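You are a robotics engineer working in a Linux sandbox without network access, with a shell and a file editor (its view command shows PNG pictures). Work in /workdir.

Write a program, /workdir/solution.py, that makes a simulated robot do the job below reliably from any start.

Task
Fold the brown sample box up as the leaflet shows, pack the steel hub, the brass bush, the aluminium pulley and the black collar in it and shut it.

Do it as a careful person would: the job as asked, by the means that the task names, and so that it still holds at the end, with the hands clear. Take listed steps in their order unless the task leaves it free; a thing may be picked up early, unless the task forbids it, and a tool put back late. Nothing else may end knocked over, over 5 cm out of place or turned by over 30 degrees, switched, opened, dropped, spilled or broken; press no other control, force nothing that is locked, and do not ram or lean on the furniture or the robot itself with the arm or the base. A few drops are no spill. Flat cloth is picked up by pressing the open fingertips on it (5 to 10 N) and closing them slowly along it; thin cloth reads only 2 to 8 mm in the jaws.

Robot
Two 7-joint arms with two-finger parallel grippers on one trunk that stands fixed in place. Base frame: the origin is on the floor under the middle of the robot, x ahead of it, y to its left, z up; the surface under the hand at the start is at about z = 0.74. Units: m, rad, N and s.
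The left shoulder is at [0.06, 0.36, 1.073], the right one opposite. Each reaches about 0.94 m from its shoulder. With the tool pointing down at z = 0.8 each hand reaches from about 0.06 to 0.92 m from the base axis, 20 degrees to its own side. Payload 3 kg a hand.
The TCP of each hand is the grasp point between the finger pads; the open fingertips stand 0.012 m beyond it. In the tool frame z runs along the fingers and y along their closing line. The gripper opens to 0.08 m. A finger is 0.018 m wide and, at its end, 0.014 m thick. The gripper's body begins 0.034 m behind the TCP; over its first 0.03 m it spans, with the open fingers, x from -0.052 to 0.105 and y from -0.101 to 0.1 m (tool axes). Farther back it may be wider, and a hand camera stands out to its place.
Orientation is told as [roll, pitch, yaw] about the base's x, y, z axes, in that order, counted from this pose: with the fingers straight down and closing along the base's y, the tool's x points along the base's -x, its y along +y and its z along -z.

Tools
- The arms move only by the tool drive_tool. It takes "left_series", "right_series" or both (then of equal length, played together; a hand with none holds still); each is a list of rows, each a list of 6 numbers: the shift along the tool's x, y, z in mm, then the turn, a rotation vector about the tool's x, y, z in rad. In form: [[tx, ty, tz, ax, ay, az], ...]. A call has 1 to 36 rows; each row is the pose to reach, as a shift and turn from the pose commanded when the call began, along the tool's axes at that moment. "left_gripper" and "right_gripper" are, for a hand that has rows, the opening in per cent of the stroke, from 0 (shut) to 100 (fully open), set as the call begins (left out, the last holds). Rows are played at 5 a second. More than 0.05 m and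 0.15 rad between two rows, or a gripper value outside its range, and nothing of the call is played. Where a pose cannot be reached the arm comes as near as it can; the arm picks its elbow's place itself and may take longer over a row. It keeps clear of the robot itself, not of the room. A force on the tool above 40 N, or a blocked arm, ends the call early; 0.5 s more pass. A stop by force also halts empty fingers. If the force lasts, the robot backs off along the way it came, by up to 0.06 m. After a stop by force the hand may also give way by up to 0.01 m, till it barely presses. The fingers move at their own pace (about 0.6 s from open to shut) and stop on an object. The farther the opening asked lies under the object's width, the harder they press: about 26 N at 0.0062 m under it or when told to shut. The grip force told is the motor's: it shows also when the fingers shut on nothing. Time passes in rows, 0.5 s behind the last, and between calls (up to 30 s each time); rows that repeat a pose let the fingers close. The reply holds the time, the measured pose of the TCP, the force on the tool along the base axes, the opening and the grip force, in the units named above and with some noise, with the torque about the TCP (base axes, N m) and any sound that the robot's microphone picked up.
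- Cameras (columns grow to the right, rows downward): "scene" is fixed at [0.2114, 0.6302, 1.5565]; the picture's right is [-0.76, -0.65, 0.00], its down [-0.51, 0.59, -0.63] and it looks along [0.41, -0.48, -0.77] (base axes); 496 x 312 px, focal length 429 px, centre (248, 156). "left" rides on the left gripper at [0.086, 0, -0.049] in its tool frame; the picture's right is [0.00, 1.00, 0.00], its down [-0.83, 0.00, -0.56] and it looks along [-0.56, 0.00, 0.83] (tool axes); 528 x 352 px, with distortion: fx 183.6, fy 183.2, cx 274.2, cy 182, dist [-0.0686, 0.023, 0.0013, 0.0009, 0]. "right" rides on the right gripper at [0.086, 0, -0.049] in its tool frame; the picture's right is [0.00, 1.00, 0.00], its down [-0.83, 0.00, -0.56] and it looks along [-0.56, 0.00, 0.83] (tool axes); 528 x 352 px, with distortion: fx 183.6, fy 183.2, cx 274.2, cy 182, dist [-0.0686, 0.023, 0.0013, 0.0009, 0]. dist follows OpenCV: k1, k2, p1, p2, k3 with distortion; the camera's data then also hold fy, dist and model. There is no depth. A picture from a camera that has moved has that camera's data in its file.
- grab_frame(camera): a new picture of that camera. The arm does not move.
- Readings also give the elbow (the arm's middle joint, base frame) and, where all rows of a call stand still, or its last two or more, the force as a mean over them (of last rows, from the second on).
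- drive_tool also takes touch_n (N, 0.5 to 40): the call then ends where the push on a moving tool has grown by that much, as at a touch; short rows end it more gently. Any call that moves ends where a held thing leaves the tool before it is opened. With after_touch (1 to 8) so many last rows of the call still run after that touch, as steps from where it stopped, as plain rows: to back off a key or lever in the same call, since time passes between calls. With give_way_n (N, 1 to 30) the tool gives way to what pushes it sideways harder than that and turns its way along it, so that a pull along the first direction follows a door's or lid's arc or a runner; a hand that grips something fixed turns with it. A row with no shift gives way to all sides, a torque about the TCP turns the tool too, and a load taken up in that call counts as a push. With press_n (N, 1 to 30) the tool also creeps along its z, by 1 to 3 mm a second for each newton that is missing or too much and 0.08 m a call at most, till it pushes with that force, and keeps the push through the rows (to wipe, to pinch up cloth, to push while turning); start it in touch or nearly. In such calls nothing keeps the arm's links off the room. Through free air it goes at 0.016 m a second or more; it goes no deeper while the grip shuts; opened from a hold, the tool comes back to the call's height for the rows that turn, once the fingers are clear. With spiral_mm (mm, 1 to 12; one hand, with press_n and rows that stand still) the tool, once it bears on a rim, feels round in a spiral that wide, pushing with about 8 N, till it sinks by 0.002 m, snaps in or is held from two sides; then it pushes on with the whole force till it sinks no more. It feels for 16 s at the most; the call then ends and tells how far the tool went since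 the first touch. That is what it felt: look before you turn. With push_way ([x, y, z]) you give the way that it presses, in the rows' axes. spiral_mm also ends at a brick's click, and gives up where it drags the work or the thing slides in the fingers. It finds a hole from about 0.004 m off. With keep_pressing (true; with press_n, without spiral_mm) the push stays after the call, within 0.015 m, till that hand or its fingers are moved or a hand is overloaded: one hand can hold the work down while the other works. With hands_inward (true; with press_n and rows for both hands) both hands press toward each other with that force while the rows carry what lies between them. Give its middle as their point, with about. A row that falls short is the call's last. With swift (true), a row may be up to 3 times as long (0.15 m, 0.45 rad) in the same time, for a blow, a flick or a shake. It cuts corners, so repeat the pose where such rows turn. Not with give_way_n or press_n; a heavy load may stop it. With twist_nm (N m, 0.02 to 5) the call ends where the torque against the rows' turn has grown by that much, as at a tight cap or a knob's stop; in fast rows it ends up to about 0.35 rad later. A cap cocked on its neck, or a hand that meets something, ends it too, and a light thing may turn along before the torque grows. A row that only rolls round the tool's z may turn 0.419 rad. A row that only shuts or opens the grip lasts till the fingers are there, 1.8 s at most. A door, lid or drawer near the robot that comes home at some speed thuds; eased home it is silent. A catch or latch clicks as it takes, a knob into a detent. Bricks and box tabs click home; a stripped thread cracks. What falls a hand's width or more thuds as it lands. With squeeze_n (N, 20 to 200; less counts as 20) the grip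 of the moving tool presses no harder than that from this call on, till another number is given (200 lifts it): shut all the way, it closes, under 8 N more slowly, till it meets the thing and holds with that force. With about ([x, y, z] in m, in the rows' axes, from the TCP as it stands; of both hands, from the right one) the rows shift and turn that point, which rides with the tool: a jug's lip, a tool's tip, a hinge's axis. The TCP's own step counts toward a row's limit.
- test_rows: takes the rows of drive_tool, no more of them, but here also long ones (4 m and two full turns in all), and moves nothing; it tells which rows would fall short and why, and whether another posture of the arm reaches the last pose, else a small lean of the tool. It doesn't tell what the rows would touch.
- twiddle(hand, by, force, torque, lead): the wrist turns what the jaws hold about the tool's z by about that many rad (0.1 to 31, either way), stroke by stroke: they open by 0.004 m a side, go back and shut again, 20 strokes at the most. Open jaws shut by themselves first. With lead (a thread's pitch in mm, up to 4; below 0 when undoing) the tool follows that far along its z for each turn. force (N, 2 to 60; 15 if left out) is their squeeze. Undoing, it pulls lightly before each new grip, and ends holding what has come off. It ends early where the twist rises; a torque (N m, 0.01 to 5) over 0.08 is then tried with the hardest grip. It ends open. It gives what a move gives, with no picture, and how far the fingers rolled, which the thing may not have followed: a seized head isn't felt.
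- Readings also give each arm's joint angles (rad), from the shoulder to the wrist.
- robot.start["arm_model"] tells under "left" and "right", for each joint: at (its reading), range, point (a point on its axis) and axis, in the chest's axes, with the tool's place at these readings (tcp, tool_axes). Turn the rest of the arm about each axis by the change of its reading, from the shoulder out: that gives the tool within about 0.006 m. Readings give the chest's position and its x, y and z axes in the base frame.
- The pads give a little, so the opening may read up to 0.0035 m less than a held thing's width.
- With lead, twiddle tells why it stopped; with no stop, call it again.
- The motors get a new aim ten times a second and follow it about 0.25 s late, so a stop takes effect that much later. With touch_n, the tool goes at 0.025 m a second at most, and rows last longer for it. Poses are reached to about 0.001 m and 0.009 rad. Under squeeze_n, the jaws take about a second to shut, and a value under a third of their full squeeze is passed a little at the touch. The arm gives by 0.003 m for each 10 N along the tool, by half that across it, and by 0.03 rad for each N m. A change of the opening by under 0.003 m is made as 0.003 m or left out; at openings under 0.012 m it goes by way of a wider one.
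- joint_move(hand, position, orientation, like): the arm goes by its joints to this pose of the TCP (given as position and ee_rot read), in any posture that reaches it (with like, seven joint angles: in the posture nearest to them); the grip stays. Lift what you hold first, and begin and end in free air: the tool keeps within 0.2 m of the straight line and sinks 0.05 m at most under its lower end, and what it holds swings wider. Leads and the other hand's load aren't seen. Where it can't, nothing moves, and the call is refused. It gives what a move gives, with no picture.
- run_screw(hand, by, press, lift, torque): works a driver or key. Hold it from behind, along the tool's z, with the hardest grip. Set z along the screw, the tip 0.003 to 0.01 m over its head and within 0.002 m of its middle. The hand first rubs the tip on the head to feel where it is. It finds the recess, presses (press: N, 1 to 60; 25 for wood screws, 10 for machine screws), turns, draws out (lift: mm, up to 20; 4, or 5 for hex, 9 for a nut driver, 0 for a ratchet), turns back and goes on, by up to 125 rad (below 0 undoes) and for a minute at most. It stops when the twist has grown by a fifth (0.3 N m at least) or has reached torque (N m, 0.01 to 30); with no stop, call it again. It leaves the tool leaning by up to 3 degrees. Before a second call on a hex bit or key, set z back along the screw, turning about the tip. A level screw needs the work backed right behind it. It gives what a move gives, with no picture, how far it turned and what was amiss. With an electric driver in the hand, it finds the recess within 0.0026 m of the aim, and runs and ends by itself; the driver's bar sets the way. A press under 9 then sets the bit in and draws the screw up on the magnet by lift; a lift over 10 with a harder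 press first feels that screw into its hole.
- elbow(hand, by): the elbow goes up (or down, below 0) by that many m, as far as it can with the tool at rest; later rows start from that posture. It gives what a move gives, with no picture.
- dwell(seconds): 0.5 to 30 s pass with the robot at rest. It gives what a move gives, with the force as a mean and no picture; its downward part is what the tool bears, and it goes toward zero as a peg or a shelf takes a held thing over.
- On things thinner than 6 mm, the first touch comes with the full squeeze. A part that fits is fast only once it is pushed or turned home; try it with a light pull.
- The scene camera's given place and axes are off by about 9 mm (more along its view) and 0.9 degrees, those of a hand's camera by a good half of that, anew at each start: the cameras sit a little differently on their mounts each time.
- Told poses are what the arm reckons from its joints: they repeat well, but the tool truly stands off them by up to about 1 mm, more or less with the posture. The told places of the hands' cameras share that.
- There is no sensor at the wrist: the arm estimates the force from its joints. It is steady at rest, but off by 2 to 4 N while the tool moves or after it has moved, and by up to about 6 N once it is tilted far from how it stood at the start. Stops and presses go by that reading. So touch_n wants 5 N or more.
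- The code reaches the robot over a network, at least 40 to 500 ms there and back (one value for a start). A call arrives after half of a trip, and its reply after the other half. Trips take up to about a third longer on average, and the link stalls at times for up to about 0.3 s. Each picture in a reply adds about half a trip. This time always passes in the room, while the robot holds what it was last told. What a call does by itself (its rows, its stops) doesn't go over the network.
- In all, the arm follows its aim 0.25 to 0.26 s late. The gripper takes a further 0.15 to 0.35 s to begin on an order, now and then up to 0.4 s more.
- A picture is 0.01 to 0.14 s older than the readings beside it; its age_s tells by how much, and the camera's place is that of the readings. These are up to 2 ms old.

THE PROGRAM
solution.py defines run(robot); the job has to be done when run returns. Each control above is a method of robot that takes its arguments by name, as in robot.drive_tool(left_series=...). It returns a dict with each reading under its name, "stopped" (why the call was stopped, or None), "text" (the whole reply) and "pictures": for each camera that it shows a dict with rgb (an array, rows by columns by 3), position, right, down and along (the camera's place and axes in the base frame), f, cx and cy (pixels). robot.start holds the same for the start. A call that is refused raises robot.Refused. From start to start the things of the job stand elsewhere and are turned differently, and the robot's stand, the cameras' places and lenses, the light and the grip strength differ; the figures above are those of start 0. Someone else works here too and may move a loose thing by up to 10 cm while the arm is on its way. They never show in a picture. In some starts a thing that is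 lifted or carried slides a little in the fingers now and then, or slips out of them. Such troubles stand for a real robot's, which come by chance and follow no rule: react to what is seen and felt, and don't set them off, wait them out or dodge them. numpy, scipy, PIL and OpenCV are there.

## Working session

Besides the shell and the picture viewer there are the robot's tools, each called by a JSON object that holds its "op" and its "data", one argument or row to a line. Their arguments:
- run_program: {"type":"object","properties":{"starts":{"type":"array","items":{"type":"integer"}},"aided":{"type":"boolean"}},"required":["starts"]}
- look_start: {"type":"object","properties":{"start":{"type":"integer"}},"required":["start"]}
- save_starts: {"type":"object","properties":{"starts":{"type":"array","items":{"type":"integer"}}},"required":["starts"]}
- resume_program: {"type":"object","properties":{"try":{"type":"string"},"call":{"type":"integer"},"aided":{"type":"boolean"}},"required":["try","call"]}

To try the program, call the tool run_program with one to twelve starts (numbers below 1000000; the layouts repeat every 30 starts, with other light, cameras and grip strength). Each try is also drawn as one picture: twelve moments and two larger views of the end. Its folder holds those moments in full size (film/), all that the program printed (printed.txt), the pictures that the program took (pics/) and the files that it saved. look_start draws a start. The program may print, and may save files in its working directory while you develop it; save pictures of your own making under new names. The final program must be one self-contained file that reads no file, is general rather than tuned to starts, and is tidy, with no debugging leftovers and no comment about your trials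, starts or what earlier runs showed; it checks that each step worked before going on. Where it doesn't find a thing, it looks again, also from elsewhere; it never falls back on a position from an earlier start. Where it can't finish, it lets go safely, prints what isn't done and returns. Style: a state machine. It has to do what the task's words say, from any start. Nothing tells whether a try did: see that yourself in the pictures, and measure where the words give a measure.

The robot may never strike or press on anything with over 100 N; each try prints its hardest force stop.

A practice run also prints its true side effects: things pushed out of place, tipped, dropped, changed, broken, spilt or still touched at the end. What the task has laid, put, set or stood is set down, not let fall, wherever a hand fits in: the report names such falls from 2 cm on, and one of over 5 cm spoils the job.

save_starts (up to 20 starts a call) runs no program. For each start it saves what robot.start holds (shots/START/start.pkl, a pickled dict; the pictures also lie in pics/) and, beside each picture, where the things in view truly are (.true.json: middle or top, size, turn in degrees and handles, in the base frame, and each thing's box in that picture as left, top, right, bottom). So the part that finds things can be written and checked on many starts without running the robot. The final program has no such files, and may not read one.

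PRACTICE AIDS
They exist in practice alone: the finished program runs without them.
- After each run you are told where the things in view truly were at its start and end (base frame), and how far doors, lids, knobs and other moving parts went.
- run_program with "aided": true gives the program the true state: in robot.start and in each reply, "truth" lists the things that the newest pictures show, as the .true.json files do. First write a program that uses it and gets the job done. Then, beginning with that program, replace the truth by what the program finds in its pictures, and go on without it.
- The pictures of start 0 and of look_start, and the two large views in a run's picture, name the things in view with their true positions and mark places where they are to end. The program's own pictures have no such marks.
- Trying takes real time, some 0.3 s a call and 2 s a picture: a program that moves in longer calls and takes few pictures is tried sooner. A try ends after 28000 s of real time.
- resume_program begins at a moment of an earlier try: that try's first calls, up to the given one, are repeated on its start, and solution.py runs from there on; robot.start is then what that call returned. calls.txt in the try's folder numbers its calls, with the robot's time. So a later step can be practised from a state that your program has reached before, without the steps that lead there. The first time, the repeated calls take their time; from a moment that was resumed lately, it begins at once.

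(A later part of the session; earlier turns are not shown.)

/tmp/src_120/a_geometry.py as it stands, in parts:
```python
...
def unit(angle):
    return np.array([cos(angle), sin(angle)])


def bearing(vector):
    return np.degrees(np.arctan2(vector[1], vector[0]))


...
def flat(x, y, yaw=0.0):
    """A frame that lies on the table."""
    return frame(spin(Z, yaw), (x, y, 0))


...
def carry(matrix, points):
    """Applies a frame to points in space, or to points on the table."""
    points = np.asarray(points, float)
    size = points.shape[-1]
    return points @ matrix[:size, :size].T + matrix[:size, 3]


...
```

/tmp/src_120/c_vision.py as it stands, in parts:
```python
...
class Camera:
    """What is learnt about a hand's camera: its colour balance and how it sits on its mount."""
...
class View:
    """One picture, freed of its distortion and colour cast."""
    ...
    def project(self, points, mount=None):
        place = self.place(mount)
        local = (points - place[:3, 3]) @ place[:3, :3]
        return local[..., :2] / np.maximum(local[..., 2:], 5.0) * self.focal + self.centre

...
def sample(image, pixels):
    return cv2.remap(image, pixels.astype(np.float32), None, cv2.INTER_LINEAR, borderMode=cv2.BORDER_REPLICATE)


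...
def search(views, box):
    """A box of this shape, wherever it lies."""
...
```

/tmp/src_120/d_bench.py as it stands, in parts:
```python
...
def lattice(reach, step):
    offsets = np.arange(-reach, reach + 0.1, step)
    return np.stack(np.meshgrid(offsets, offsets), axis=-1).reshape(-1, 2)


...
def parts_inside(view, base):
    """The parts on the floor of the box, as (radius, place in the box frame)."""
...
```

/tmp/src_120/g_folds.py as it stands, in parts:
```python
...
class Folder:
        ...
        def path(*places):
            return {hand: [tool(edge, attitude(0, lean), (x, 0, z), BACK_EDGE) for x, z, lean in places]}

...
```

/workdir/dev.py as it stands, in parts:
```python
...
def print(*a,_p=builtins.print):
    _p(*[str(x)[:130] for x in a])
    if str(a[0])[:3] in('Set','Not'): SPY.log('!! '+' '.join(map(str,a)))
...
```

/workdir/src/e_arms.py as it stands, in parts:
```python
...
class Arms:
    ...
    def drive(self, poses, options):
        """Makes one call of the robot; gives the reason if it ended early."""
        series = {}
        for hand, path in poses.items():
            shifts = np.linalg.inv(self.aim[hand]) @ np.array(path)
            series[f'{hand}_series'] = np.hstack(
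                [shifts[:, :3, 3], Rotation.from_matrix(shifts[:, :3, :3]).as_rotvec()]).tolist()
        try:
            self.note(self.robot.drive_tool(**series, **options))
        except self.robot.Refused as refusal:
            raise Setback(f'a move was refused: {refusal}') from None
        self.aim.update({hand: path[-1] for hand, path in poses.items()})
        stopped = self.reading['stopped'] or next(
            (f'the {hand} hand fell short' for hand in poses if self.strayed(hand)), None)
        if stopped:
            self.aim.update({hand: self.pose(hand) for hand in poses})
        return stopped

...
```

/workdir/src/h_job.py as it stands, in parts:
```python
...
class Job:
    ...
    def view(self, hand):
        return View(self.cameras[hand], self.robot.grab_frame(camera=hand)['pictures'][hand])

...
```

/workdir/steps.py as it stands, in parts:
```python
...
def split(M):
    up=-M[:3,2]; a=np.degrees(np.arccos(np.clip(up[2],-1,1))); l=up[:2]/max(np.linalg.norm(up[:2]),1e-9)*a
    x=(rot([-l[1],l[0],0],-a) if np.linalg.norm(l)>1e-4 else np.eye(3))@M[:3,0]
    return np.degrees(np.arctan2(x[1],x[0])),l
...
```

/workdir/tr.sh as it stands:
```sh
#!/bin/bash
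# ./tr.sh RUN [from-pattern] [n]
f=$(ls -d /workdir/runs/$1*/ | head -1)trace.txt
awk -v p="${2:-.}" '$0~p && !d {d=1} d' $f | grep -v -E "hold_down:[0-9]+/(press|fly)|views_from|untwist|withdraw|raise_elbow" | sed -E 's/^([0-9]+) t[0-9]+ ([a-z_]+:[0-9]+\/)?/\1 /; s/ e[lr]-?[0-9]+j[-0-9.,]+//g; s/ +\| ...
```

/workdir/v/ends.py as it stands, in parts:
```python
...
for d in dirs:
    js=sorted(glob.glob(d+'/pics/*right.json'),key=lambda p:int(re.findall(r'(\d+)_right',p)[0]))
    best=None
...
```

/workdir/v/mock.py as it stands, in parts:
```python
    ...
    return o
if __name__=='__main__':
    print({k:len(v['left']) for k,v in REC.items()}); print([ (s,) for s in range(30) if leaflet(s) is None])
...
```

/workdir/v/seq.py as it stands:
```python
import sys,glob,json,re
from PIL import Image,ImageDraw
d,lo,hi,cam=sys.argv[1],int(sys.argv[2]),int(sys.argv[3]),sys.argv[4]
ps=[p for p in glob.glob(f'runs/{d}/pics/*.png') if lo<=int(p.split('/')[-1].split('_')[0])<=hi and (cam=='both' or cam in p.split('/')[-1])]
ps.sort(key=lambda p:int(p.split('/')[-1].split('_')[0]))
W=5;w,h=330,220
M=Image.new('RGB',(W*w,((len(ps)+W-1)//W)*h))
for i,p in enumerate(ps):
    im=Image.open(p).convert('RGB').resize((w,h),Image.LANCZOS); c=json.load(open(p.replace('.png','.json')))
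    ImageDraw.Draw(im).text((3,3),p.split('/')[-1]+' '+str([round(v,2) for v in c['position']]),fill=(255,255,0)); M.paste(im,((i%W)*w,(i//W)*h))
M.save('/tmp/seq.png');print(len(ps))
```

View /workdir/runs/120_start122/film.png

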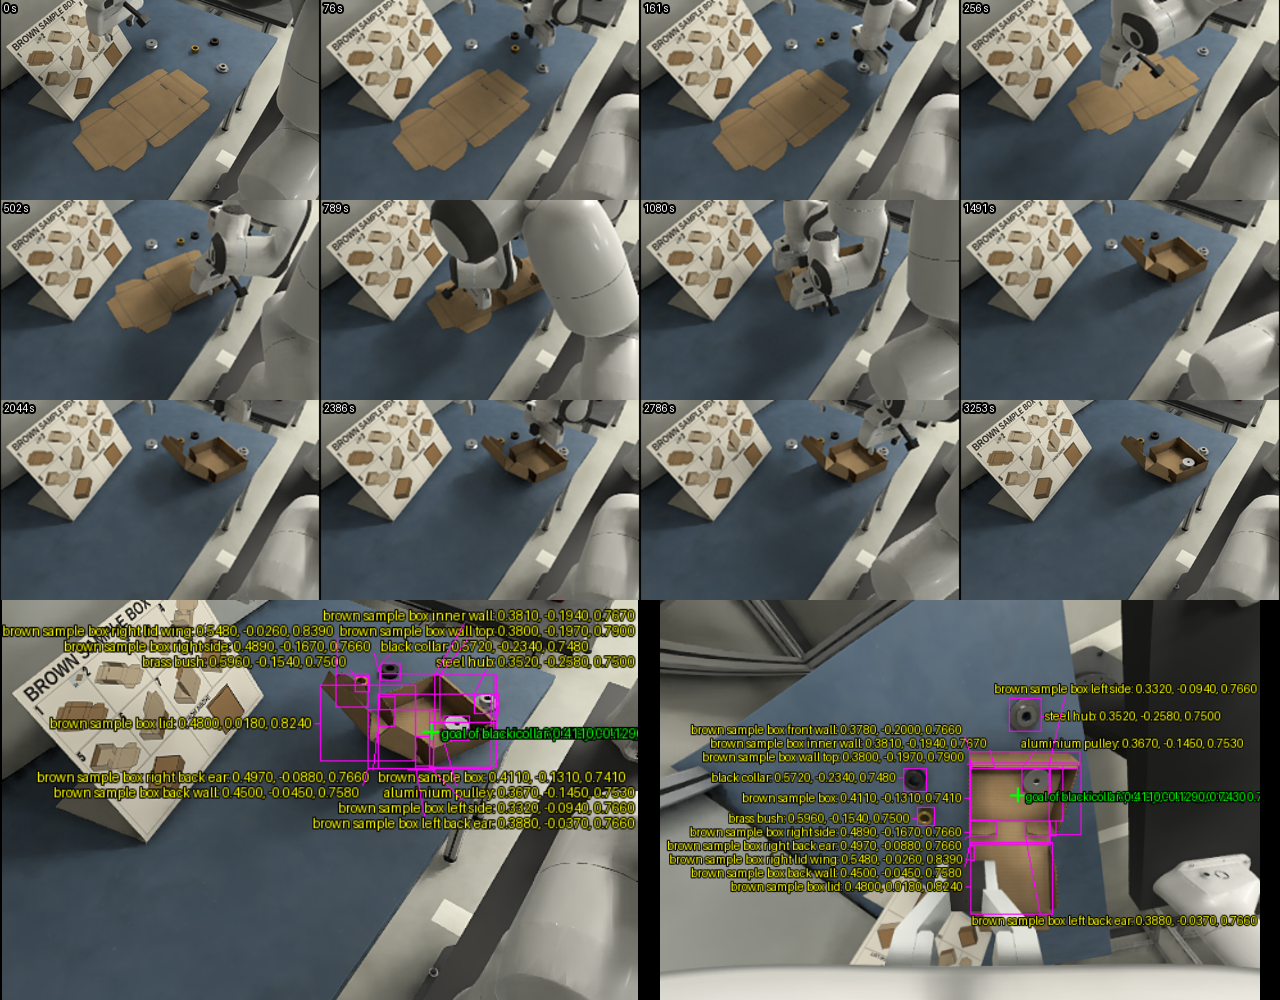

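```bash
cd /workdir && grep -n "dwell" runs/120_start122/calls.txt | tail -5; awk '$2>1280 && $2<1460' runs/120_start122/calls.txt | tr '\n' ';' | sed 's/ s / /g; s/drive_tool/d/g; s/grab_frame/G/g'; echo; cat runs/120_start122/printed.txt
```

```text
297:297 837.1 s dwell
407:407 1133.9 s dwell
437:437 1237.8 s dwell
488:488 1386.6 s dwell
505:505 1445.6 s dwell
455 1280.1 d;456 1281.3 d;457 1285.8 d;458 1289.0 d;459 1290.6 d;460 1295.4 d;461 1295.9 G;462 1296.5 G;463 1301.7 d;464 1302.1 G;465 1302.9 G;466 1305.8 d;467 1307.4 d;468 1308.8 d;469 1310.8 d;470 1314.2 d;471 1317.2 d;472 1318.5 d;473 1320.0 d;474 1322.2 d;475 1325.8 d;476 1327.9 d;477 1331.3 d;478 1333.1 d;479 1334.8 d;480 1343.1 d;481 1351.3 d;482 1356.9 d;483 1359.0 d;484 1360.3 d;485 1364.0 d;486 1371.8 d;487 1375.6 d;488 1386.6 dwell;489 1392.2 d;490 1394.7 d;491 1397.7 d;492 1398.2 G;493 1398.8 G;494 1400.6 d;495 1401.2 G;496 1401.8 G;497 1409.3 d;498 1412.9 d;499 1415.5 d;500 1418.3 d;501 1422.1 d;502 1425.0 d;503 1433.3 d;504 1434.6 d;505 1445.6 dwell;506 1451.4 d;507 1454.0 d;508 1455.8 d;509 1458.3 d;
Setback while laying the blank ready: stopped in row 2 (right hand): the held thing left the tool; the commanded pose is now the measured one
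Setback while packing the parts: not all parts are seen in their places
Setback while packing the parts: not all parts are seen in their places
Setback while packing the parts: not all parts are seen in their places
Setback while packing the parts: not all parts are seen in their places
Setback while packing the parts: not all parts are seen in their places
Not done: packing the parts, shutting the lid
```

```bash
cd /workdir && python3 v/seq.py 120_start122 510 560 both
```

```text
8
```

View /tmp/seq.png

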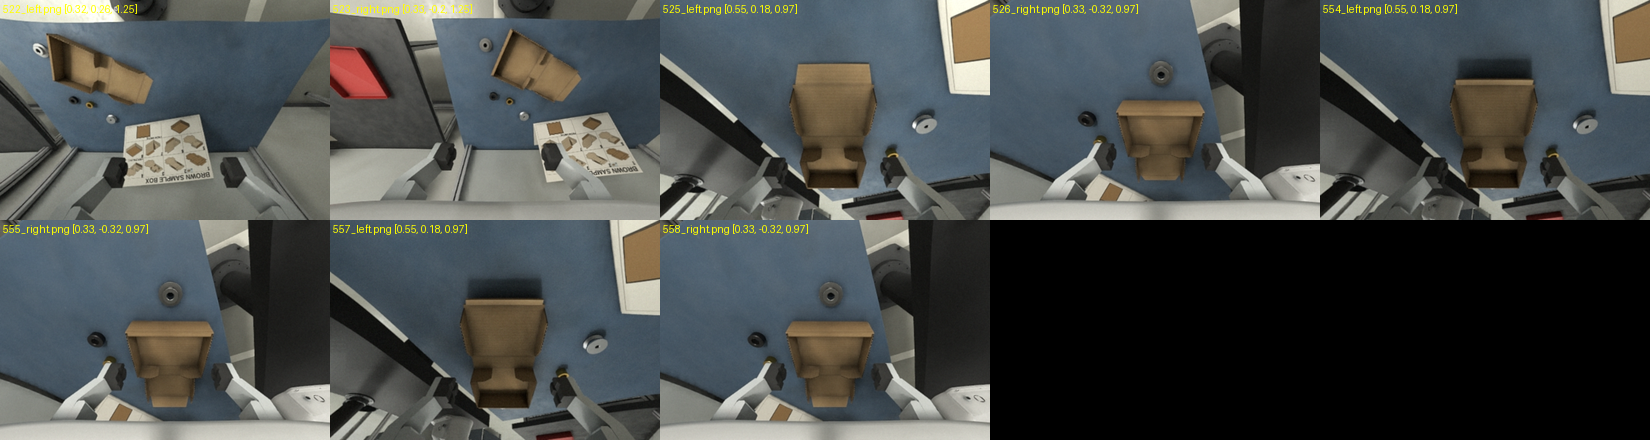

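```bash
cd /workdir && python3 v/seq.py 120_start122 575 650 both; sed -n '580,650p' runs/120_start122/calls.txt | tr '\n' ';' | sed 's/ s / /g; s/drive_tool/d/g; s/grab_frame/G/g'
```

```text
19
580 1647.2 G;581 1649.4 d;582 1651.4 d;583 1659.2 d;584 1661.5 d;585 1662.8 d;586 1667.0 d;587 1667.6 G;588 1671.5 d;589 1672.1 G;590 1675.8 d;591 1680.0 d;592 1680.5 G;593 1683.0 d;594 1685.0 d;595 1692.8 d;596 1695.1 d;597 1696.6 d;598 1700.9 d;599 1701.3 G;600 1705.2 d;601 1705.8 G;602 1709.6 d;603 1713.7 d;604 1714.2 G;605 1716.3 d;606 1718.2 d;607 1726.0 d;608 1728.4 d;609 1729.8 d;610 1734.0 d;611 1734.5 G;612 1738.1 d;613 1738.6 G;614 1742.4 d;615 1746.5 d;616 1747.0 G;617 1749.2 d;618 1751.1 d;619 1758.9 d;620 1761.2 d;621 1762.9 d;622 1766.1 d;623 1768.8 joint_move;624 1769.3 G;625 1770.2 G;626 1776.5 d;627 1777.0 G;628 1780.6 d;629 1781.1 G;630 1784.9 d;631 1789.2 d;632 1789.7 G;633 1791.7 d;634 1793.1 d;635 1795.2 d;636 1803.0 d;637 1805.4 d;638 1806.8 d;639 1811.0 d;640 1811.6 G;641 1815.4 d;642 1815.8 G;643 1819.5 d;644 1823.7 d;645 1824.1 G;646 1826.7 d;647 1828.7 d;648 1836.7 d;649 1839.1 d;650 1842.0 d;
```

View /tmp/seq.png

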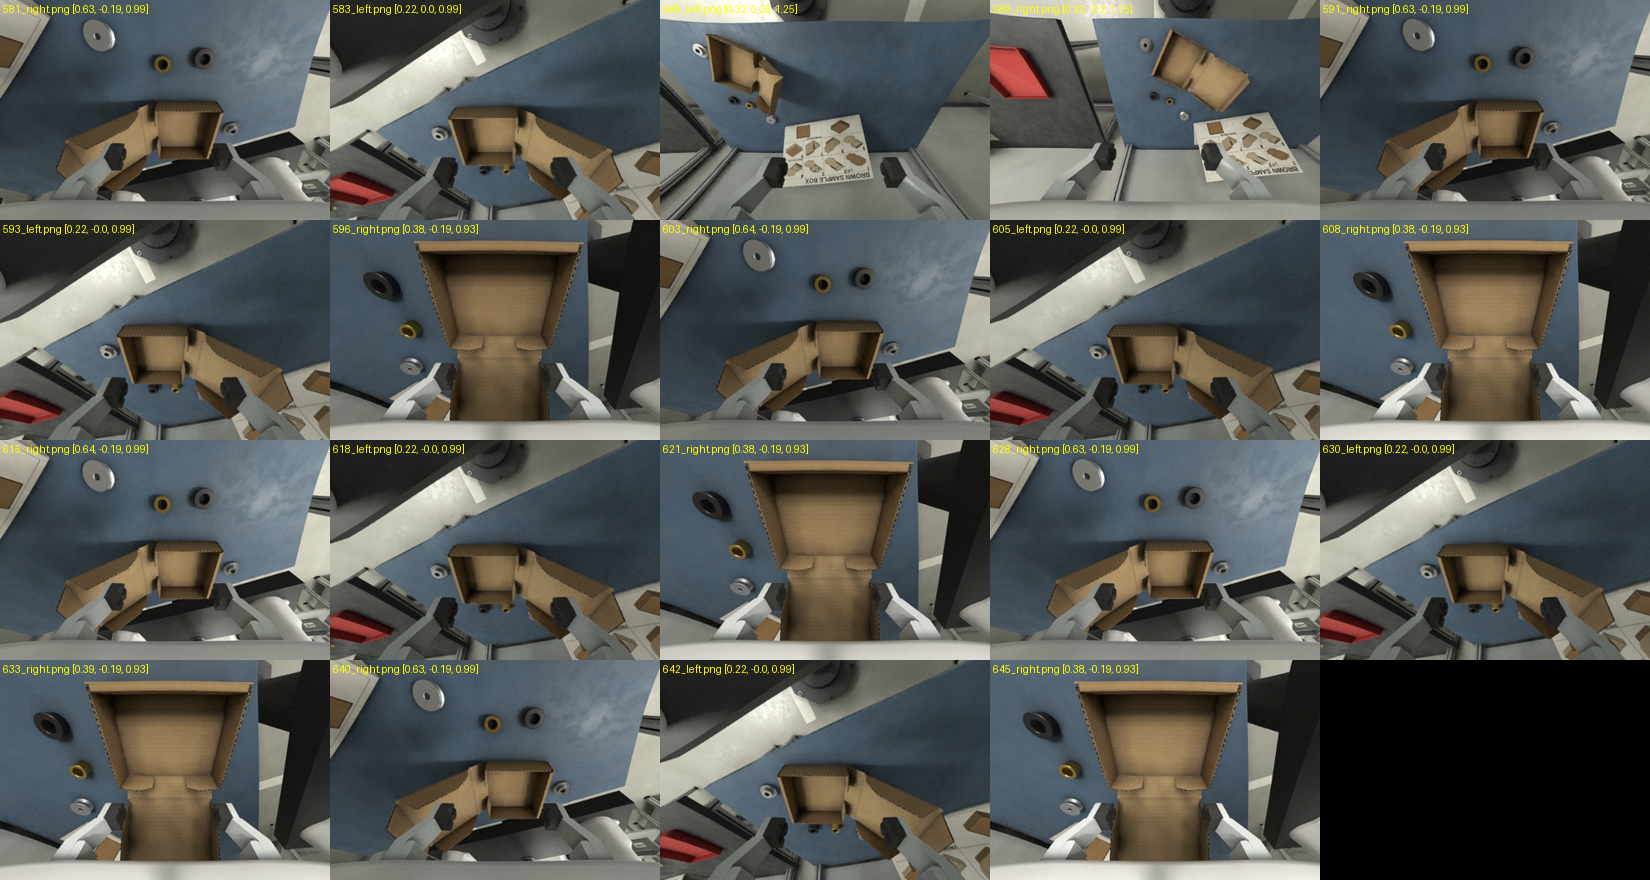

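```bash
cd /workdir && cat eye.py; cat v/inbox3.py; cat runs/120_start122/pics/596_right.json
```

```text
import glob
exec(''.join(open(f).read() for f in sorted(glob.glob('/workdir/src/[a-f]_*.py'))))
import sys,pickle,glob; sys.path.insert(0,'/workdir')
import eye; from eye import *
n=0; big=[]
for f in sorted(glob.glob('/workdir/runs/10[0137]_*/rec.pkl')):
    seen=set()
    for r in pickle.load(open(f,'rb')):
        if r['kind']!='part' or not r['floor'] or r['n'] in seen: continue
        seen.add(r['n']); c=Camera(); c.balance,c.mount=r['cams']['right']; v=View(c,r['pics'][0][1]); base=box_frame(r['true']); n+=1
        P={k:carry(np.linalg.inv(base),q[:2]) for k,q in r['parts'].items()}; P={k:q for k,q in P.items() if (np.abs(q)<80).all()}
        I=parts_inside(v,base); wall=[p for rr,p in I if abs(p[0])+rr>76 or p[1]-rr<-64]
        if len(I)!=len(P) or wall: print(f.split('/')[-2],r['n'],len(P),[(a,np.round(b)) for a,b in I][-2:],'wall',len(wall))
        for k in P:   # each part in turn as if it had not been recognised
            t=toppled_inside(v,base,[(PARTS[m][0],q) for m,q in P.items() if m!=k]); big.append((k[:3],None if t is None else round(float(np.linalg.norm(t-P[k])))))
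print(n)
for k in ('ste','alu','bla','bra'): e=[x for a,x in big if a==k]; print(k,len(e),'missed',e.count(None),'worst',max(x for x in e if x is not None))
{"position": [0.3847, -0.1904, 0.9316], "right": [-0.91, 0.4146, -0.0002], "down": [0.3418, 0.7505, 0.5657], "along": [0.2348, 0.5147, -0.8246], "f": 183.6, "cx": 274.2, "cy": 182.0, "fy": 183.2, "dist": [-0.0686, 0.023, 0.0013, 0.0009, 0], "model": "radial", "age_s": 0.05}
```

```bash
cd /workdir && cat > v/inbox4.py <<'E'
import sys,glob,json,re; sys.path.insert(0,'/workdir')
import eye; from eye import *
from PIL import Image
def load(p):
    c=json.load(open(p.replace('.png','.json'))); c['rgb']=np.array(Image.open(p).convert('RGB')); return c
def inside_views(d):
    cam=Camera(); ps=sorted(glob.glob(d+'/pics/*right.png'),key=lambda p:int(re.findall(r'(\d+)_right',p)[0]))
    View(cam,load(ps[1]))
    for p in ps:
        c=json.load(open(p.replace('.png','.json')))
        if abs(c['position'][2]-0.931)<0.004 and abs(c['along'][2]+.825)<.02:
            v=View(cam,load(p)); yaw=bearing(c['along'])-90; o=1000*np.array(c['position'][:2])+66*unit(yaw+90)
            yield p,v,o,yaw
if __name__=='__main__':
    for p,v,o,yaw in list(inside_views('runs/120_start122'))[:60:6]:
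        base=flat(*o,yaw); print(p[-13:],np.round(o),round(yaw),[(r,np.round(q)) for r,q in parts_inside(v,base)])
    p,v,o,yaw=next(inside_views('runs/120_start122')); base=flat(*o,yaw)
    pl=lattice(84,2.0); pts=carry(base,np.column_stack([pl,np.full(len(pl),18)])); px=v.project(pts[None])
    t=sample(v.tint,px)[0].reshape(85,85); s=sample(v.shade,px)[0].reshape(85,85)
    np.set_printoptions(precision=2,linewidth=200,suppress=True)
    print(v.camera.balance,np.median(t)); print(t[8:40:3,::8]); print(np.exp(s[8:40:3,::8]).round())
E
python3 v/inbox4.py
```

```text
596_right.png [ 412. -130.] -25 []
670_right.png [ 412. -131.] -25 []
751_right.png [ 413. -130.] -25 []
829_right.png [ 410. -131.] -24 []
905_right.png [ 411. -131.] -24 []
985_right.png [ 414. -132.] -24 [(20, array([ 69., -60.]))]
064_right.png [ 411. -132.] -25 []
157_right.png [ 412. -132.] -25 [(24, array([-31., -36.]))]
230_right.png [ 411. -132.] -25 [(24, array([-31., -35.])), (20, array([ 70., -59.]))]
[1.01 1.02 0.97] 0.25234187
[[0.39 0.51 0.45 0.38 0.39 0.38 0.42 0.38 0.51 0.4  0.46]
 [0.35 0.39 0.38 0.36 0.34 0.34 0.33 0.3  0.36 0.35 0.34]
 [0.35 0.33 0.32 0.31 0.33 0.32 0.3  0.32 0.34 0.35 0.39]
 [0.35 0.35 0.34 0.32 0.32 0.31 0.31 0.3  0.35 0.35 0.42]
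 [0.34 0.27 0.27 0.27 0.27 0.27 0.26 0.26 0.28 0.27 0.27]
 [0.31 0.25 0.26 0.26 0.26 0.26 0.24 0.26 0.28 0.26 0.25]
 [0.32 0.23 0.25 0.27 0.26 0.25 0.25 0.25 0.25 0.24 0.23]
 [0.32 0.24 0.25 0.26 0.25 0.25 0.24 0.26 0.25 0.24 0.23]
 [0.3  0.24 0.26 0.25 0.25 0.24 0.24 0.25 0.25 0.23 0.23]
 [0.3  0.24 0.25 0.25 0.25 0.25 0.25 0.25 0.24 0.24 0.23]
 [0.32 0.24 0.25 0.24 0.25 0.26 0.25 0.26 0.25 0.24 0.24]]
[[ 21.  11.  17.  21.  21.  22.  21.  22.  16.  13.   6.]
 [ 27.  16.  22.  29.  31.  31.  32.  35.  26.  23.   9.]
 [ 31.  22.  28.  35.  36.  37.  39.  37.  34.  27.  13.]
 [ 37.  25.  31.  37.  38.  41.  39.  41.  35.  30.  15.]
 [ 39.  43.  54.  61.  62.  64.  64.  64.  60.  53.  37.]
 [ 49.  55.  70.  78.  80.  82.  86.  82.  77.  68.  58.]
 [ 49.  71.  84.  91.  93.  94.  96.  97.  94.  80.  65.]
 [ 52.  79.  94. 101. 104. 105. 109. 106. 104.  90.  70.]
 [ 57.  77.  94. 104. 106. 109. 110. 109. 107.  94.  68.]
 [ 55.  80.  94. 106. 107. 111. 111. 110. 110.  96.  73.]
 [ 55.  80.  98. 110. 111. 114. 114. 112. 111.  97.  74.]]
```

```bash
cd /workdir; n=$(grep -n dwell runs/120_start114/calls.txt | tail -1 | cut -d: -f1); tail -n +$n runs/120_start114/calls.txt | tr '\n' ';' | sed 's/ s / /g; s/drive_tool/d/g; s/grab_frame/G/g'; python3 v/seq.py 120_start114 375 600 right
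```

```text
315 769.4 dwell;316 771.8 d;317 774.0 d;318 775.5 d;319 775.6 G;320 775.8 G;321 777.0 d;322 777.1 G;323 777.2 G;324 781.4 d;325 782.6 d;326 784.2 d;327 787.1 d;328 788.3 d;329 789.1 d;330 792.1 d;331 799.8 d;332 802.8 d;333 805.3 d;334 806.6 d;335 809.6 d;336 810.9 d;337 813.3 d;338 815.1 d;339 817.5 d;340 819.1 d;341 820.7 d;342 824.5 d;343 825.5 d;344 825.6 G;345 825.7 G;346 830.5 d;347 831.8 joint_move;348 831.9 G;349 832.0 G;350 836.6 d;351 838.2 d;352 840.8 d;353 843.8 d;354 845.0 d;355 846.0 d;356 846.7 d;357 849.5 d;358 852.3 d;359 853.5 d;360 857.8 d;361 857.9 G;362 858.0 G;363 862.6 d;364 862.7 G;365 862.8 G;366 866.8 d;367 868.0 d;368 868.9 d;369 870.5 d;370 873.5 d;371 874.5 d;372 875.3 d;373 876.0 d;374 879.0 d;375 885.2 d;376 888.2 d;377 890.6 d;378 891.6 d;379 894.2 d;380 895.9 d;381 897.3 d;382 899.7 d;383 901.3 d;384 902.9 d;385 906.6 d;386 907.6 d;387 907.7 G;388 907.8 G;389 912.0 d;390 913.2 d;391 914.7 d;392 917.7 d;393 918.7 d;394 919.5 d;395 920.2 d;396 923.2 d;397 929.6 d;398 932.6 d;399 935.0 d;400 936.3 d;401 937.7 d;402 939.1 d;403 941.5 d;404 944.1 d;405 946.6 d;406 948.2 d;407 949.8 d;408 953.5 d;409 954.5 d;410 954.6 G;411 954.7 G;412 958.9 d;413 960.1 d;414 961.7 d;415 964.7 d;416 965.9 d;417 966.6 d;418 969.6 d;419 976.2 d;420 979.2 d;421 981.5 d;422 982.9 d;423 984.3 d;424 985.7 d;425 988.0 d;426 990.9 d;427 993.2 d;428 994.8 d;429 996.4 d;430 1000.2 d;431 1001.1 d;432 1001.2 G;433 1001.3 G;434 1006.1 d;435 1006.2 G;436 1006.3 G;437 1010.9 d;438 1012.5 d;439 1015.1 d;440 1018.1 d;441 1020.6 d;442 1021.4 d;443 1024.2 d;444 1027.0 d;445 1028.2 d;446 1032.5 d;447 1032.6 G;448 1032.7 G;449 1037.3 d;450 1037.4 G;451 1037.5 G;452 1041.4 d;453 1042.6 d;454 1044.2 d;455 1047.2 d;456 1049.5 d;457 1050.3 d;458 1053.4 d;459 1060.0 d;460 1063.0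 d;461 1065.5 d;462 1066.8 d;463 1068.2 d;464 1069.6 d;465 1072.0 d;466 1074.4 d;467 1076.8 d;468 1078.3 d;469 1079.9 d;10
```

View /tmp/seq.png

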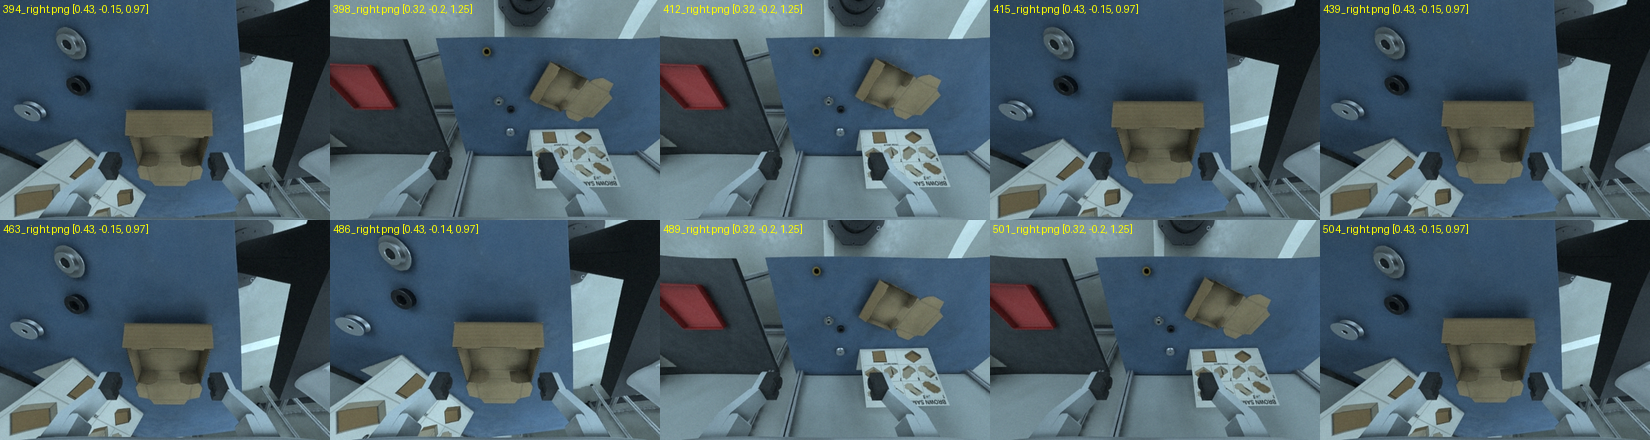

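```bash
cd /workdir && ./tr.sh 115_start53 "== lock_front" 75 210; ls runs/120_start114/film
```

```text
# [346] == lock_front Ls83 Rs84 Lf85 Rf84 Lb84 Rb84 F30 Top28
# [349] look err(-0.2,0.8,0.0) fit0.91 F30+0
# [349] look err(-0.3,0.8,0.0) fit0.87 F30-15
350 fly:697 L(-1.2,161.7,99.6)F(-2,-1,2)w80 R(0.4,-201.9,111.8)F(1,0,2)w48 | B-0 
356 roll_front:1176 R(0.4,-196.7,57.1)F(3,0,2)w48
357 roll_front:1177 R(-0.5,-72.5,72.4)F(1,-3,0)w47 | Lf103 Rf104 F92 Top57 In9 B2 
358 roll_front:1178 R(-0.7,-66.1,56.1)F(-0,-8,9)w46 | Top56 In31 B-0 
359 roll_front:1179 R(0.0,-61.3,45.6)F(0,-6,20)w47 | Lf100 Rf101 Top38 In68 
360 roll_front:1180 R(-0.4,-59.0,38.5)F(-0,-3,4)w37 | Lf94 Rf94 F91 Top55 In65 
361 roll_front:1181 R(-0.6,-58.8,23.1)F(1,-2,7)w37 | Ls86 Lf93 Rf93 Top56 In81 
362 roll_front:1183 R(-0.8,-63.2,20.2)F(0,-1,4)w29 | Lf92 Rf92 Top59 In90 
363 roll_front:1183 L(0.3,162.6,3.1)F(-1,-1,0)w80 R(-1.2,-67.7,20.2)F(0,2,2)w22 | Lf90 Rf90 F89 Top58 In102  STOP stopped in row 4 (right hand): the held thing left the tool; the commanded pose is now the measu
364 roll_front:1183 R(-0.8,-67.1,20.0)F(1,-1,2)w22 | F90 Top57 
365 roll_front:1183 R(-0.8,-69.7,19.5)F(1,1,0)w17 | Top58 In109 
366 press_front:1203 R(-0.6,-69.8,14.3)F(1,1,4)w16.7g2 | In111 
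367 press_front:1204 L(-0.7,167.3,3.1)F(-1,-1,1)w80 R(-0.6,-67.1,12.2)F(2,1,3)w23 | Top52 In110  STOP stopped in row 4 (right hand): the held thing left the tool; the commanded pose is now the measured one
368 press_front:1204 R(-0.6,-71.0,12.2)F(2,1,1)w13.6g2 | Top54 In119 
369 pressed_home:1195 R(-0.3,-70.7,9.5)F(2,-1,5)w13.6g3
370 pressed_home:1195 R(-0.0,-70.9,9.4)F(2,-2,12)w13.6g3
371 pressed_home:1195 R(-0.1,-70.4,9.2)F(1,-4,17)w14.3g4 | Top57 In116 
372 pressed_home:1195 R(0.1,-70.2,8.9)F(0,-6,22)w14.9g7 | F90 Top60 In112 
373 grip:736 L(-0.4,160.1,3.2)F(-0,0,0)w80 R(-0.6,-73.0,8.7)F(1,-0,-0)w9.0g21 | Top63 In117  STOP stopped in row 1 (right hand): the force on the tool passed its limit at 40 N 
!! Setback while locking the inner wall: stopped in row 1 (right hand): the force on the tool passed its limit at 40 N 
# [378] == lock_front Ls85 Rs84 Lf85 Rf84 Lb84 Rb83 F52 Top34 In70
# [382] look err(0.1,0.9,0.2) fit0.56 F52+60
# [382] look err(-0.2,1.0,0.1) fit0.76 F52-2
383 fly:697 L(-0.9,161.3,99.6)F(-0,-1,0)w80 R(-0.4,-102.2,112.6)F(0,1,2)w60 | B-0 
389 roll_front:1173 R(-0.7,-52.9,48.6)F(1,-2,-0)w60 | Lf89 Rf89 F86 
390 roll_front:1174 R(-0.7,-65.4,45.4)F(1,0,2)w36 | F84 In71 
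391 roll_front:1180 R(-0.7,-62.0,38.2)F(1,-2,2)w36 | F88 Top40 In85 
392 roll_front:1181 R(-0.6,-61.0,24.3)F(2,-1,6)w36 | Ls85 F88 Top42 In97 
393 roll_front:1183 L(-0.7,162.1,3.0)F(-1,-1,2)w80 R(-0.6,-64.3,20.6)F(2,1,1)w28 | Top47 In104  STOP stopped in row 5 (right hand): the held thing left the tool; the commanded pose is now the measured one
394 roll_front:1183 R(-1.0,-64.5,20.5)F(2,0,0)w28 | Ls86 
395 roll_front:1183 L(-0.2,158.0,3.1)F(-1,-1,1)w80 R(-1.4,-71.0,20.7)F(3,1,-2)w13.9g4 | F90 Top54 In118  STOP stopped in row 4 (right hand): the held thing left the tool; the commanded pose is now the measured 
396 roll_front:1183 R(-1.3,-67.8,20.7)F(2,1,1)w21 | F89 Top50 In110 
397 roll_front:1183 R(-1.0,-69.6,20.0)F(2,2,-2)w16.4g2 | Top51 In116 
398 press_front:1203 R(-0.7,-69.7,14.5)F(1,-0,2)w16.4g3 | Top53 
399 press_front:1204 L(0.9,163.1,3.0)F(-1,-1,2)w80 R(-0.9,-71.7,13.0)F(1,2,0)w12.1g2 | Lf90 Rf90 F90 Top55 In120  STOP stopped in row 5 (right hand): the held thing left the tool; the commanded pose is now the 
400 press_front:1204 R(-0.9,-71.7,13.0)F(1,1,-1)w12.1g2
401 pressed_home:1195 R(-1.5,-71.5,9.3)F(-0,-0,5)w12.4g2
402 pressed_home:1195 R(-1.4,-71.4,9.2)F(-1,-2,10)w12.4g3 | Top57 In118 
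403 pressed_home:1195 R(-1.4,-71.2,8.8)F(-4,-3,16)w13.0g4 | Top62 In113 
404 pressed_home:1195 R(-1.4,-70.9,8.8)F(-4,-4,19)w13.3g4 | Top64 In110 
405 pressed_home:1195 R(-1.2,-71.3,8.5)F(-2,-3,20)w13.3g4 | Top67 In107 
406 grip:736 R(-0.8,-72.9,7.7)F(-2,-6,20)w9.3g21 | Top74 In106 
407 press_front:1209 R(-1.3,-73.1,7.7)F(0,-0,1)w9.3g22
408 grip:736 R(-0.8,-70.8,8.7)F(-0,0,1)w13.9g2 | F90 Top66 In108 
409 pressed_home:1195 R(-0.8,-70.8,8.7)F(0,-1,3)w13.9g1
410 pressed_home:1195 R(-0.8,-70.6,8.6)F(-1,-2,7)w13.9g2
411 pressed_home:1195 R(-0.9,-70.3,7.9)F(-2,-4,14)w14.9g3 | Top70 In103 
412 pressed_home:1195 R(-0.8,-70.1,7.8)F(-3,-6,20)w14.9g4
413 pressed_home:1195 R(-0.8,-69.9,7.8)F(-4,-8,24)w15.2g4 | Top71 In102 
414 pressed_home:1195 R(-0.9,-69.8,7.7)F(-3,-8,28)w15.2g4
415 press_front:1203 R(-1.2,-69.4,13.5)F(1,-2,-2)w15.5g2 | Top64 In107 
416 press_front:1204 R(-0.9,-71.4,12.6)F(2,0,-1)w12.1g2 | In112 
417 pressed_home:1195 R(-0.7,-71.9,8.7)F(2,-0,4)w12.4g2
418 pressed_home:1195 R(-0.7,-71.7,8.6)F(1,-2,10)w12.7g3 | Top66 In110 
419 pressed_home:1195 R(-0.7,-71.4,8.2)F(0,-4,15)w13.3g4 | Top69 In105 
420 pressed_home:1195 R(-1.6,-71.3,8.0)F(1,-4,19)w13.3g4
421 grip:736 R(-1.2,-72.4,8.0)F(0,-6,19)w11.2g18 | In108 
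422 press_front:1209 R(-1.0,-73.0,7.9)F(2,0,1)w9.3g14 | Top72 In108 
423 grip:736 R(-1.0,-73.0,8.0)F(2,0,1)w13.3g0 | Top71 
424 pressed_home:1195 R(-1.0,-73.0,8.1)F(2,0,1)w13.3g0
425 pressed_home:1195 R(-1.0,-72.4,7.9)F(1,-1,7)w13.3g0
426 pressed_home:1195 R(-1.1,-72.0,7.8)F(2,-1,11)w13.3g0 | F90 Top73 In106 
427 pressed_home:1195 R(-0.9,-71.5,6.9)F(-0,-2,16)w13.3g0 | Top80 In99 heard: click, click
428 press_front:1213 R(-1.0,-72.7,13.2)F(1,1,-1)w18 | F90 
429 rise:742 R(-1.6,-72.8,88.0)F(2,1,0)w18
430 rise:742 L(-0.4,161.7,94.4)F(-1,0,1)w80 | Ls89 
# [434] look err(-0.2,0.9,0.1) fit0.91 F90+7
# [434] == fold_wings Ls89 Rs89 Lf90 Rf90 Lb84 Rb83 F90 Top80 In99
# [437] look err(-0.1,1.0,0.1) fit0.88 Lw0+0 Rw0-0
# [442] look err(0.4,0.1,0.4) fit0.97 
# [442] spots 0 1 1 2
443 fly:697 L(-2.0,287.1,109.1)F(-2,0,1)w80 | B-0 
00_0s.png
01_45s.png
02_85s.png
03_112s.png
04_168s.png
05_240s.png
06_342s.png
07_485s.png
08_687s.png
09_805s.png
10_944s.png
11_1080s.png
```

```bash
cd /workdir
python3 - <<'E'
import glob,re
H={'steel hub':10,'aluminium pulley':10,'black collar':8.5,'brass bush':10.5}
out=[]
for f in sorted(glob.glob('/workdir/runs/1[01][0-9]_*/trace.txt')):
    L=open(f).read().splitlines(); cur=[]
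    for i,l in enumerate(L[:-1]):
        m=re.match(r'   (.*) -> \[\s*(\S+)\s+(\S+)\s+(\S+)\s*\]',l)
        if m and m[1] in H:
            n=L[i+1]; r=re.search(r'R\(([-\d.]+),([-\d.]+),([-\d.]+)\)',n)
            if r and float(m[4])>H[m[1]]+6 and 'shut' not in n:
                off=float(r[3])-(float(m[4])-H[m[1]])
                out.append((round(off,1),f.split('/')[-2],m[1][:5],n.split()[0],n.split()[2][:34],r[3]))
import numpy as np
o=np.array([x[0] for x in out]); print(len(o),np.percentile(o,[1,10,50,90,99]))
for x in sorted(out)[-25:]: print(x)
E
grep -h -B3 -A1 "held thing left" runs/1[01][0-9]_*/trace.txt | grep -E "put|fly|rise|pack_part|grasp" | grep "held thing" | cut -c1-190 | head -30
```

```text
1683 [2.7   3.4   4.2   5.    8.236]
(7.7, '101_start10', 'brass', '69', 'park:1449/rise:722', '35.2')
(7.8, '103_start29', 'alumi', '102', 'park:1491/put:1471', '17.8')
(8.0, '101_start10', 'brass', '71', 'park:1451/put:1431', '19.5')
(8.0, '117_start46', 'black', '156', 'park:1601/fly:700', '37.5')
(8.1, '107_start16', 'black', '115', 'park:1489/rise:721', '37.6')
(8.1, '117_start46', 'black', '157', 'park:1602/put:1555', '29.6')
(8.2, '101_start10', 'brass', '68', 'take:1408/grasp:1422', '19.7')
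(8.2, '101_start10', 'brass', '70', 'park:1450/fly:676', '38.7')
(8.4, '107_start16', 'black', '116', 'park:1490/fly:676', '39.9')
(8.6, '107_start16', 'black', '117', 'park:1491/put:1471', '20.1')
(8.6, '116_start46', 'black', '81', 'take:1514/grasp:1546', '20.1')
(8.8, '116_start46', 'black', '82', 'park:1600/rise:746', '36.3')
(8.8, '116_start46', 'black', '83', 'park:1601/fly:700', '39.3')
(8.9, '107_start16', 'black', '114', 'take:1448/grasp:1462', '20.4')
(9.5, '116_start46', 'black', '84', 'park:1602/put:1555', '31.0')
(10.2, '101_start17', 'alumi', '544', 'pack_part:1496/fly:676', '68.2')
(11.0, '101_start17', 'alumi', '545', 'pack_part:1497/put:1431', '19.0')
(11.4, '103_start4', 'black', '69', 'park:1490/fly:676', '34.9')
(11.5, '107_start18', 'black', '616', 'pack_part:1536/fly:676', '68.0')
(11.7, '103_start4', 'black', '68', 'park:1489/rise:721', '35.2')
(11.8, '107_start18', 'black', '615', 'pack:1689/pack_part:1535', '68.3')
(12.2, '107_start18', 'black', '614', 'pack_part:1532/rise:721', '67.7')
(26.2, '103_start29', 'alumi', '54', 'park:1489/rise:721', '35.2')
(56.5, '115_start33', 'alumi', '491', 'pack_part:1597/fly:697', '68.5')
(60.6, '107_start16', 'brass', '598', 'pack_part:1536/fly:676', '68.1')
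559 t1373 pack_part:1492/rise:722 R(194.0,127.1,65.4)F(-1,2,0)w1 |   STOP stopped in row 5 (right hand): the held thing left the tool; the commanded pose is now the measured one
599 t1448 pack_part:1492/rise:722 R(175.2,37.0,67.9)F(0,3,0)w0 |   STOP stopped in row 5 (right hand): the held thing left the tool; the commanded pose is now the measured one
55 t86 park:1450/fly:676 R(-75.1,507.5,35.3)F(-0,-1,-0)w2 |   STOP stopped in row 4 (right hand): the held thing left the tool; the commanded pose is now the measured one
687 t1620 take:1408/grasp:1422 R(78.7,-136.4,16.1)F(1,0,-0)w29 |   STOP stopped in row 4 (right hand): the held thing left the tool; the commanded pose is now the measured one
674 t1801 take:1408/grasp:1422 R(311.1,36.2,14.9)F(-1,-1,-1)w37 |   STOP stopped in row 5 (right hand): the held thing left the tool; the commanded pose is now the measured one
83 t141 park:1490/fly:676 R(158.6,-309.2,36.2)F(1,-1,-1)w0 er-79j0.1,0.4 |   STOP stopped in row 4 (right hand): the held thing left the tool; the commanded pose is now the measured one
101 t175 park:1490/fly:676 R(155.5,-396.1,36.5)F(-1,-1,0)w0 |   STOP stopped in row 6 (right hand): the held thing left the tool; the commanded pose is now the measured one
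630 t1484 pack_part:1532/rise:721 R(8.5,-191.8,56.2)F(1,-1,-0)w37 |   STOP stopped in row 4 (right hand): the held thing left the tool; the commanded pose is now the measured one
55 t90 park:1490/fly:676 R(166.8,-309.9,35.4)F(-0,1,0)w0 er-68j-0.0,0.6 |   STOP stopped in row 1 (right hand): the held thing left the tool; the commanded pose is now the measured one
551 t1379 pack_part:1532/rise:721 R(37.5,-142.0,51.6)F(1,2,0)w0 |   STOP stopped in row 4 (right hand): the held thing left the tool; the commanded pose is now the measured one
83 t139 park:1489/rise:721 R(270.5,-281.2,35.5)F(0,-0,-0)w38 |   STOP stopped in row 2 (right hand): the held thing left the tool; the commanded pose is now the measured one
598 t1407 pack_part:1536/fly:676 R(37.0,28.5,68.1)F(-0,0,0)w2.2g0 er80j0.9,-0.5 |   STOP stopped in row 9 (right hand): the held thing left the tool; the commanded pose is now the measured o
556 t1419 pack_part:1532/rise:721 R(262.4,-107.0,54.4)F(-1,1,-1)w38 |   STOP stopped in row 4 (right hand): the held thing left the tool; the commanded pose is now the measured one
55 t84 park:1490/fly:676 R(129.1,-383.7,34.3)F(1,3,-1)w0 |   STOP stopped in row 7 (right hand): the held thing left the tool; the commanded pose is now the measured one
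53 t93 park:1543/rise:738 R(375.2,-211.9,35.1)F(1,-2,1)w37 |   STOP stopped in row 2 (right hand): the held thing left the tool; the commanded pose is now the measured one
55 t89 park:1544/fly:693 R(323.4,-340.2,34.7)F(1,1,0)w36 er-77j-0.2,0.5 |   STOP stopped in row 13 (right hand): the held thing left the tool; the commanded pose is now the measured one
565 t1379 pack_part:1586/rise:738 R(165.6,-48.0,68.8)F(-0,0,1)w0 |   STOP stopped in row 5 (right hand): the held thing left the tool; the commanded pose is now the measured one
82 t157 park:1544/fly:693 R(156.0,-357.0,35.5)F(1,1,2)w4.3g0 |   STOP stopped in row 6 (right hand): the held thing left the tool; the commanded pose is now the measured one
100 t187 park:1544/fly:693 R(189.3,-381.8,35.2)F(1,-0,1)w0 |   STOP stopped in row 4 (right hand): the held thing left the tool; the commanded pose is now the measured one
53 t85 park:1543/rise:738 R(45.4,-275.7,34.8)F(1,0,0)w29 |   STOP stopped in row 2 (right hand): the held thing left the tool; the commanded pose is now the measured one
491 t1330 pack_part:1597/fly:697 L(-194.4,328.3,449.1)F(1,1,0)w80 R(78.7,-9.7,68.5)F(2,1,1)w0 |   STOP stopped in row 5 (right hand): the held thing left the tool; the commanded pose is now 
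544 t1437 pack_part:1593/rise:742 L(-193.3,328.0,448.9)F(1,1,-1)w80 R(147.2,2.7,60.5)F(-0,1,-1)w38 |   STOP stopped in row 5 (right hand): the held thing left the tool; the commanded pose is
614 t1546 pack_part:1593/rise:742 L(-172.7,348.5,449.7)F(-0,-0,0)w80 R(155.9,-80.9,67.2)F(-1,1,1)w0 |   STOP stopped in row 5 (right hand): the held thing left the tool; the commanded pose i
```

```bash
cd /workdir && n=$(wc -l < runs/120_start111/calls.txt); sed -n "$((n-190)),$((n-50))p" runs/120_start111/calls.txt | awk '{printf "%s:%.1f%s ", $1, $2-p, ($4=="drive_tool"?"":substr($4,1,1)); p=$2}'; echo; ./tr.sh 115_start53 "== pack" 40 150
```

```text
527:1424.1g 528:0.4g 529:6.0 530:0.3g 531:3.3 532:0.3g 533:1.5 534:0.3g 535:1.4 536:0.2g 537:3.6 538:4.0 539:0.2g 540:1.2 541:3.0 542:0.3g 543:0.4g 544:3.9 545:1.4 546:0.3g 547:1.7 548:2.7 549:1.6 550:2.6 551:1.8 552:1.8 553:2.3 554:3.4 555:2.3 556:6.6 557:2.4 558:2.0 559:1.2 560:1.2 561:4.0 562:0.2g 563:3.4 564:0.3g 565:3.5 566:4.0 567:0.3g 568:1.2 569:3.0 570:0.3g 571:0.4g 572:6.2 573:1.4 574:0.3g 575:1.6 576:2.8 577:1.6 578:2.4 579:1.8 580:1.8 581:4.0 582:1.4 583:4.0 584:2.6 585:1.8 586:1.6 587:4.0 588:1.4e 589:0.2g 590:3.8 591:1.2 592:0.3g 593:3.5 594:4.0 595:0.3g 596:1.4 597:3.0 598:1.5e 599:5.8j 600:0.3g 601:0.5g 602:5.3 603:1.4 604:1.2 605:0.3g 606:1.7 607:2.8 608:1.5 609:2.4 610:1.8 611:1.8 612:1.4 613:2.9 614:2.4 615:6.6 616:2.2 617:2.0 618:1.2 619:1.2 620:4.1 621:0.3g 622:3.5 623:0.3g 624:3.5 625:4.0 626:0.3g 627:1.2 628:3.0 629:0.3g 630:0.4g 631:3.0 632:1.4 633:0.2g 634:1.8 635:2.7 636:1.7 637:2.4 638:1.8 639:1.8 640:2.6 641:2.4 642:6.6 643:2.2 644:2.0 645:1.2 646:1.1 647:4.0 648:0.3g 649:3.3 650:0.3g 651:3.6 652:4.0 653:0.3g 654:1.4 655:4.0 656:0.3g 657:3.5 658:0.3g 659:1.4 660:2.5 661:4.2 662:3.0 663:2.0 664:1.6 665:8.0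 666:4.2 667:2.3 
# [600] == pack Ls89 Rs89 Lf90 Rf90 Lb85 Rb85 F90 Top78 In101 B45 Lw92 Rw94 Fl58
# [604] look err(-0.4,-0.5,0.0) fit0.63 B45-1
605 fly:697 L(-200.1,321.9,450.0)F(-1,-0,1)w80 | B43 
# [607] part in box None None
# [612] look err(0.1,-0.1,-0.1) fit0.92 
# [612] spots 0 1 1 2
613 fly:697 R(207.0,123.2,150.2)F(1,0,2)w80
# [615] part aluminium pulley [-0.4  0. ]
616 grasp:1500 R(206.4,123.3,60.1)F(1,1,-1)w66
617 grasp:1501 R(206.3,123.5,11.0)F(1,3,2)w66
618 grasp:1503 R(206.8,123.6,4.8)F(2,2,2)w66
619 grip:736 R(206.6,123.5,4.7)F(2,2,2)w47
   aluminium pulley -> [ 667. -112.   22.]
620 grasp:1507 R(206.1,123.0,16.4)F(1,1,-3)w47
   aluminium pulley -> [ 668. -112.   74.]
621 rise:742 R(206.4,123.0,68.7)F(2,2,-2)w47
   aluminium pulley -> [ 622. -193.   74.]
622 pack_part:1596 R(206.0,30.5,68.4)F(2,2,0)w47
   aluminium pulley -> [ 383. -127.   73.]
623 fly:697 R(-35.4,-29.7,67.7)F(2,2,-1)w47
   aluminium pulley -> [ 384. -127.   34.]
624 put:1516 R(-35.3,-29.1,29.0)F(1,1,1)w47
   aluminium pulley -> [ 384. -126.   13.]
625 put:1518 R(-35.5,-28.7,7.7)F(1,0,8)w47
626 grip:736 R(-33.8,-28.6,6.4)F(1,2,3)w54
627 put:1521 R(-33.4,-29.4,36.7)F(1,0,2)w54
628 rise:742 R(-34.1,-28.9,97.8)F(3,1,-2)w54
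629 rise:742 R(-33.6,-29.3,177.5)F(3,1,-0)w54
# [633] look err(-0.5,-0.4,0.3) fit0.65 B45-1
634 fly:697 L(-200.5,320.2,450.2)F(-0,0,2)w80 | B43 
# [636] part in box aluminium pulley [0.3 0. ]
# [636] part in box None None
# [642] look err(0.4,0.1,0.3) fit0.93 
# [642] spots 1 1 2
643 fly:697 R(11.1,-147.7,150.1)F(-0,1,1)w80 | B43 
# [645] part steel hub [-0.6  0. ]
646 grasp:1500 R(11.3,-147.2,60.3)F(3,1,-1)w66
647 grasp:1501 R(11.0,-147.0,11.0)F(1,0,3)w66
648 grasp:1503 R(11.3,-147.0,4.2)F(0,-1,3)w66
649 grip:736 R(11.2,-147.2,4.2)F(1,-1,3)w48
```

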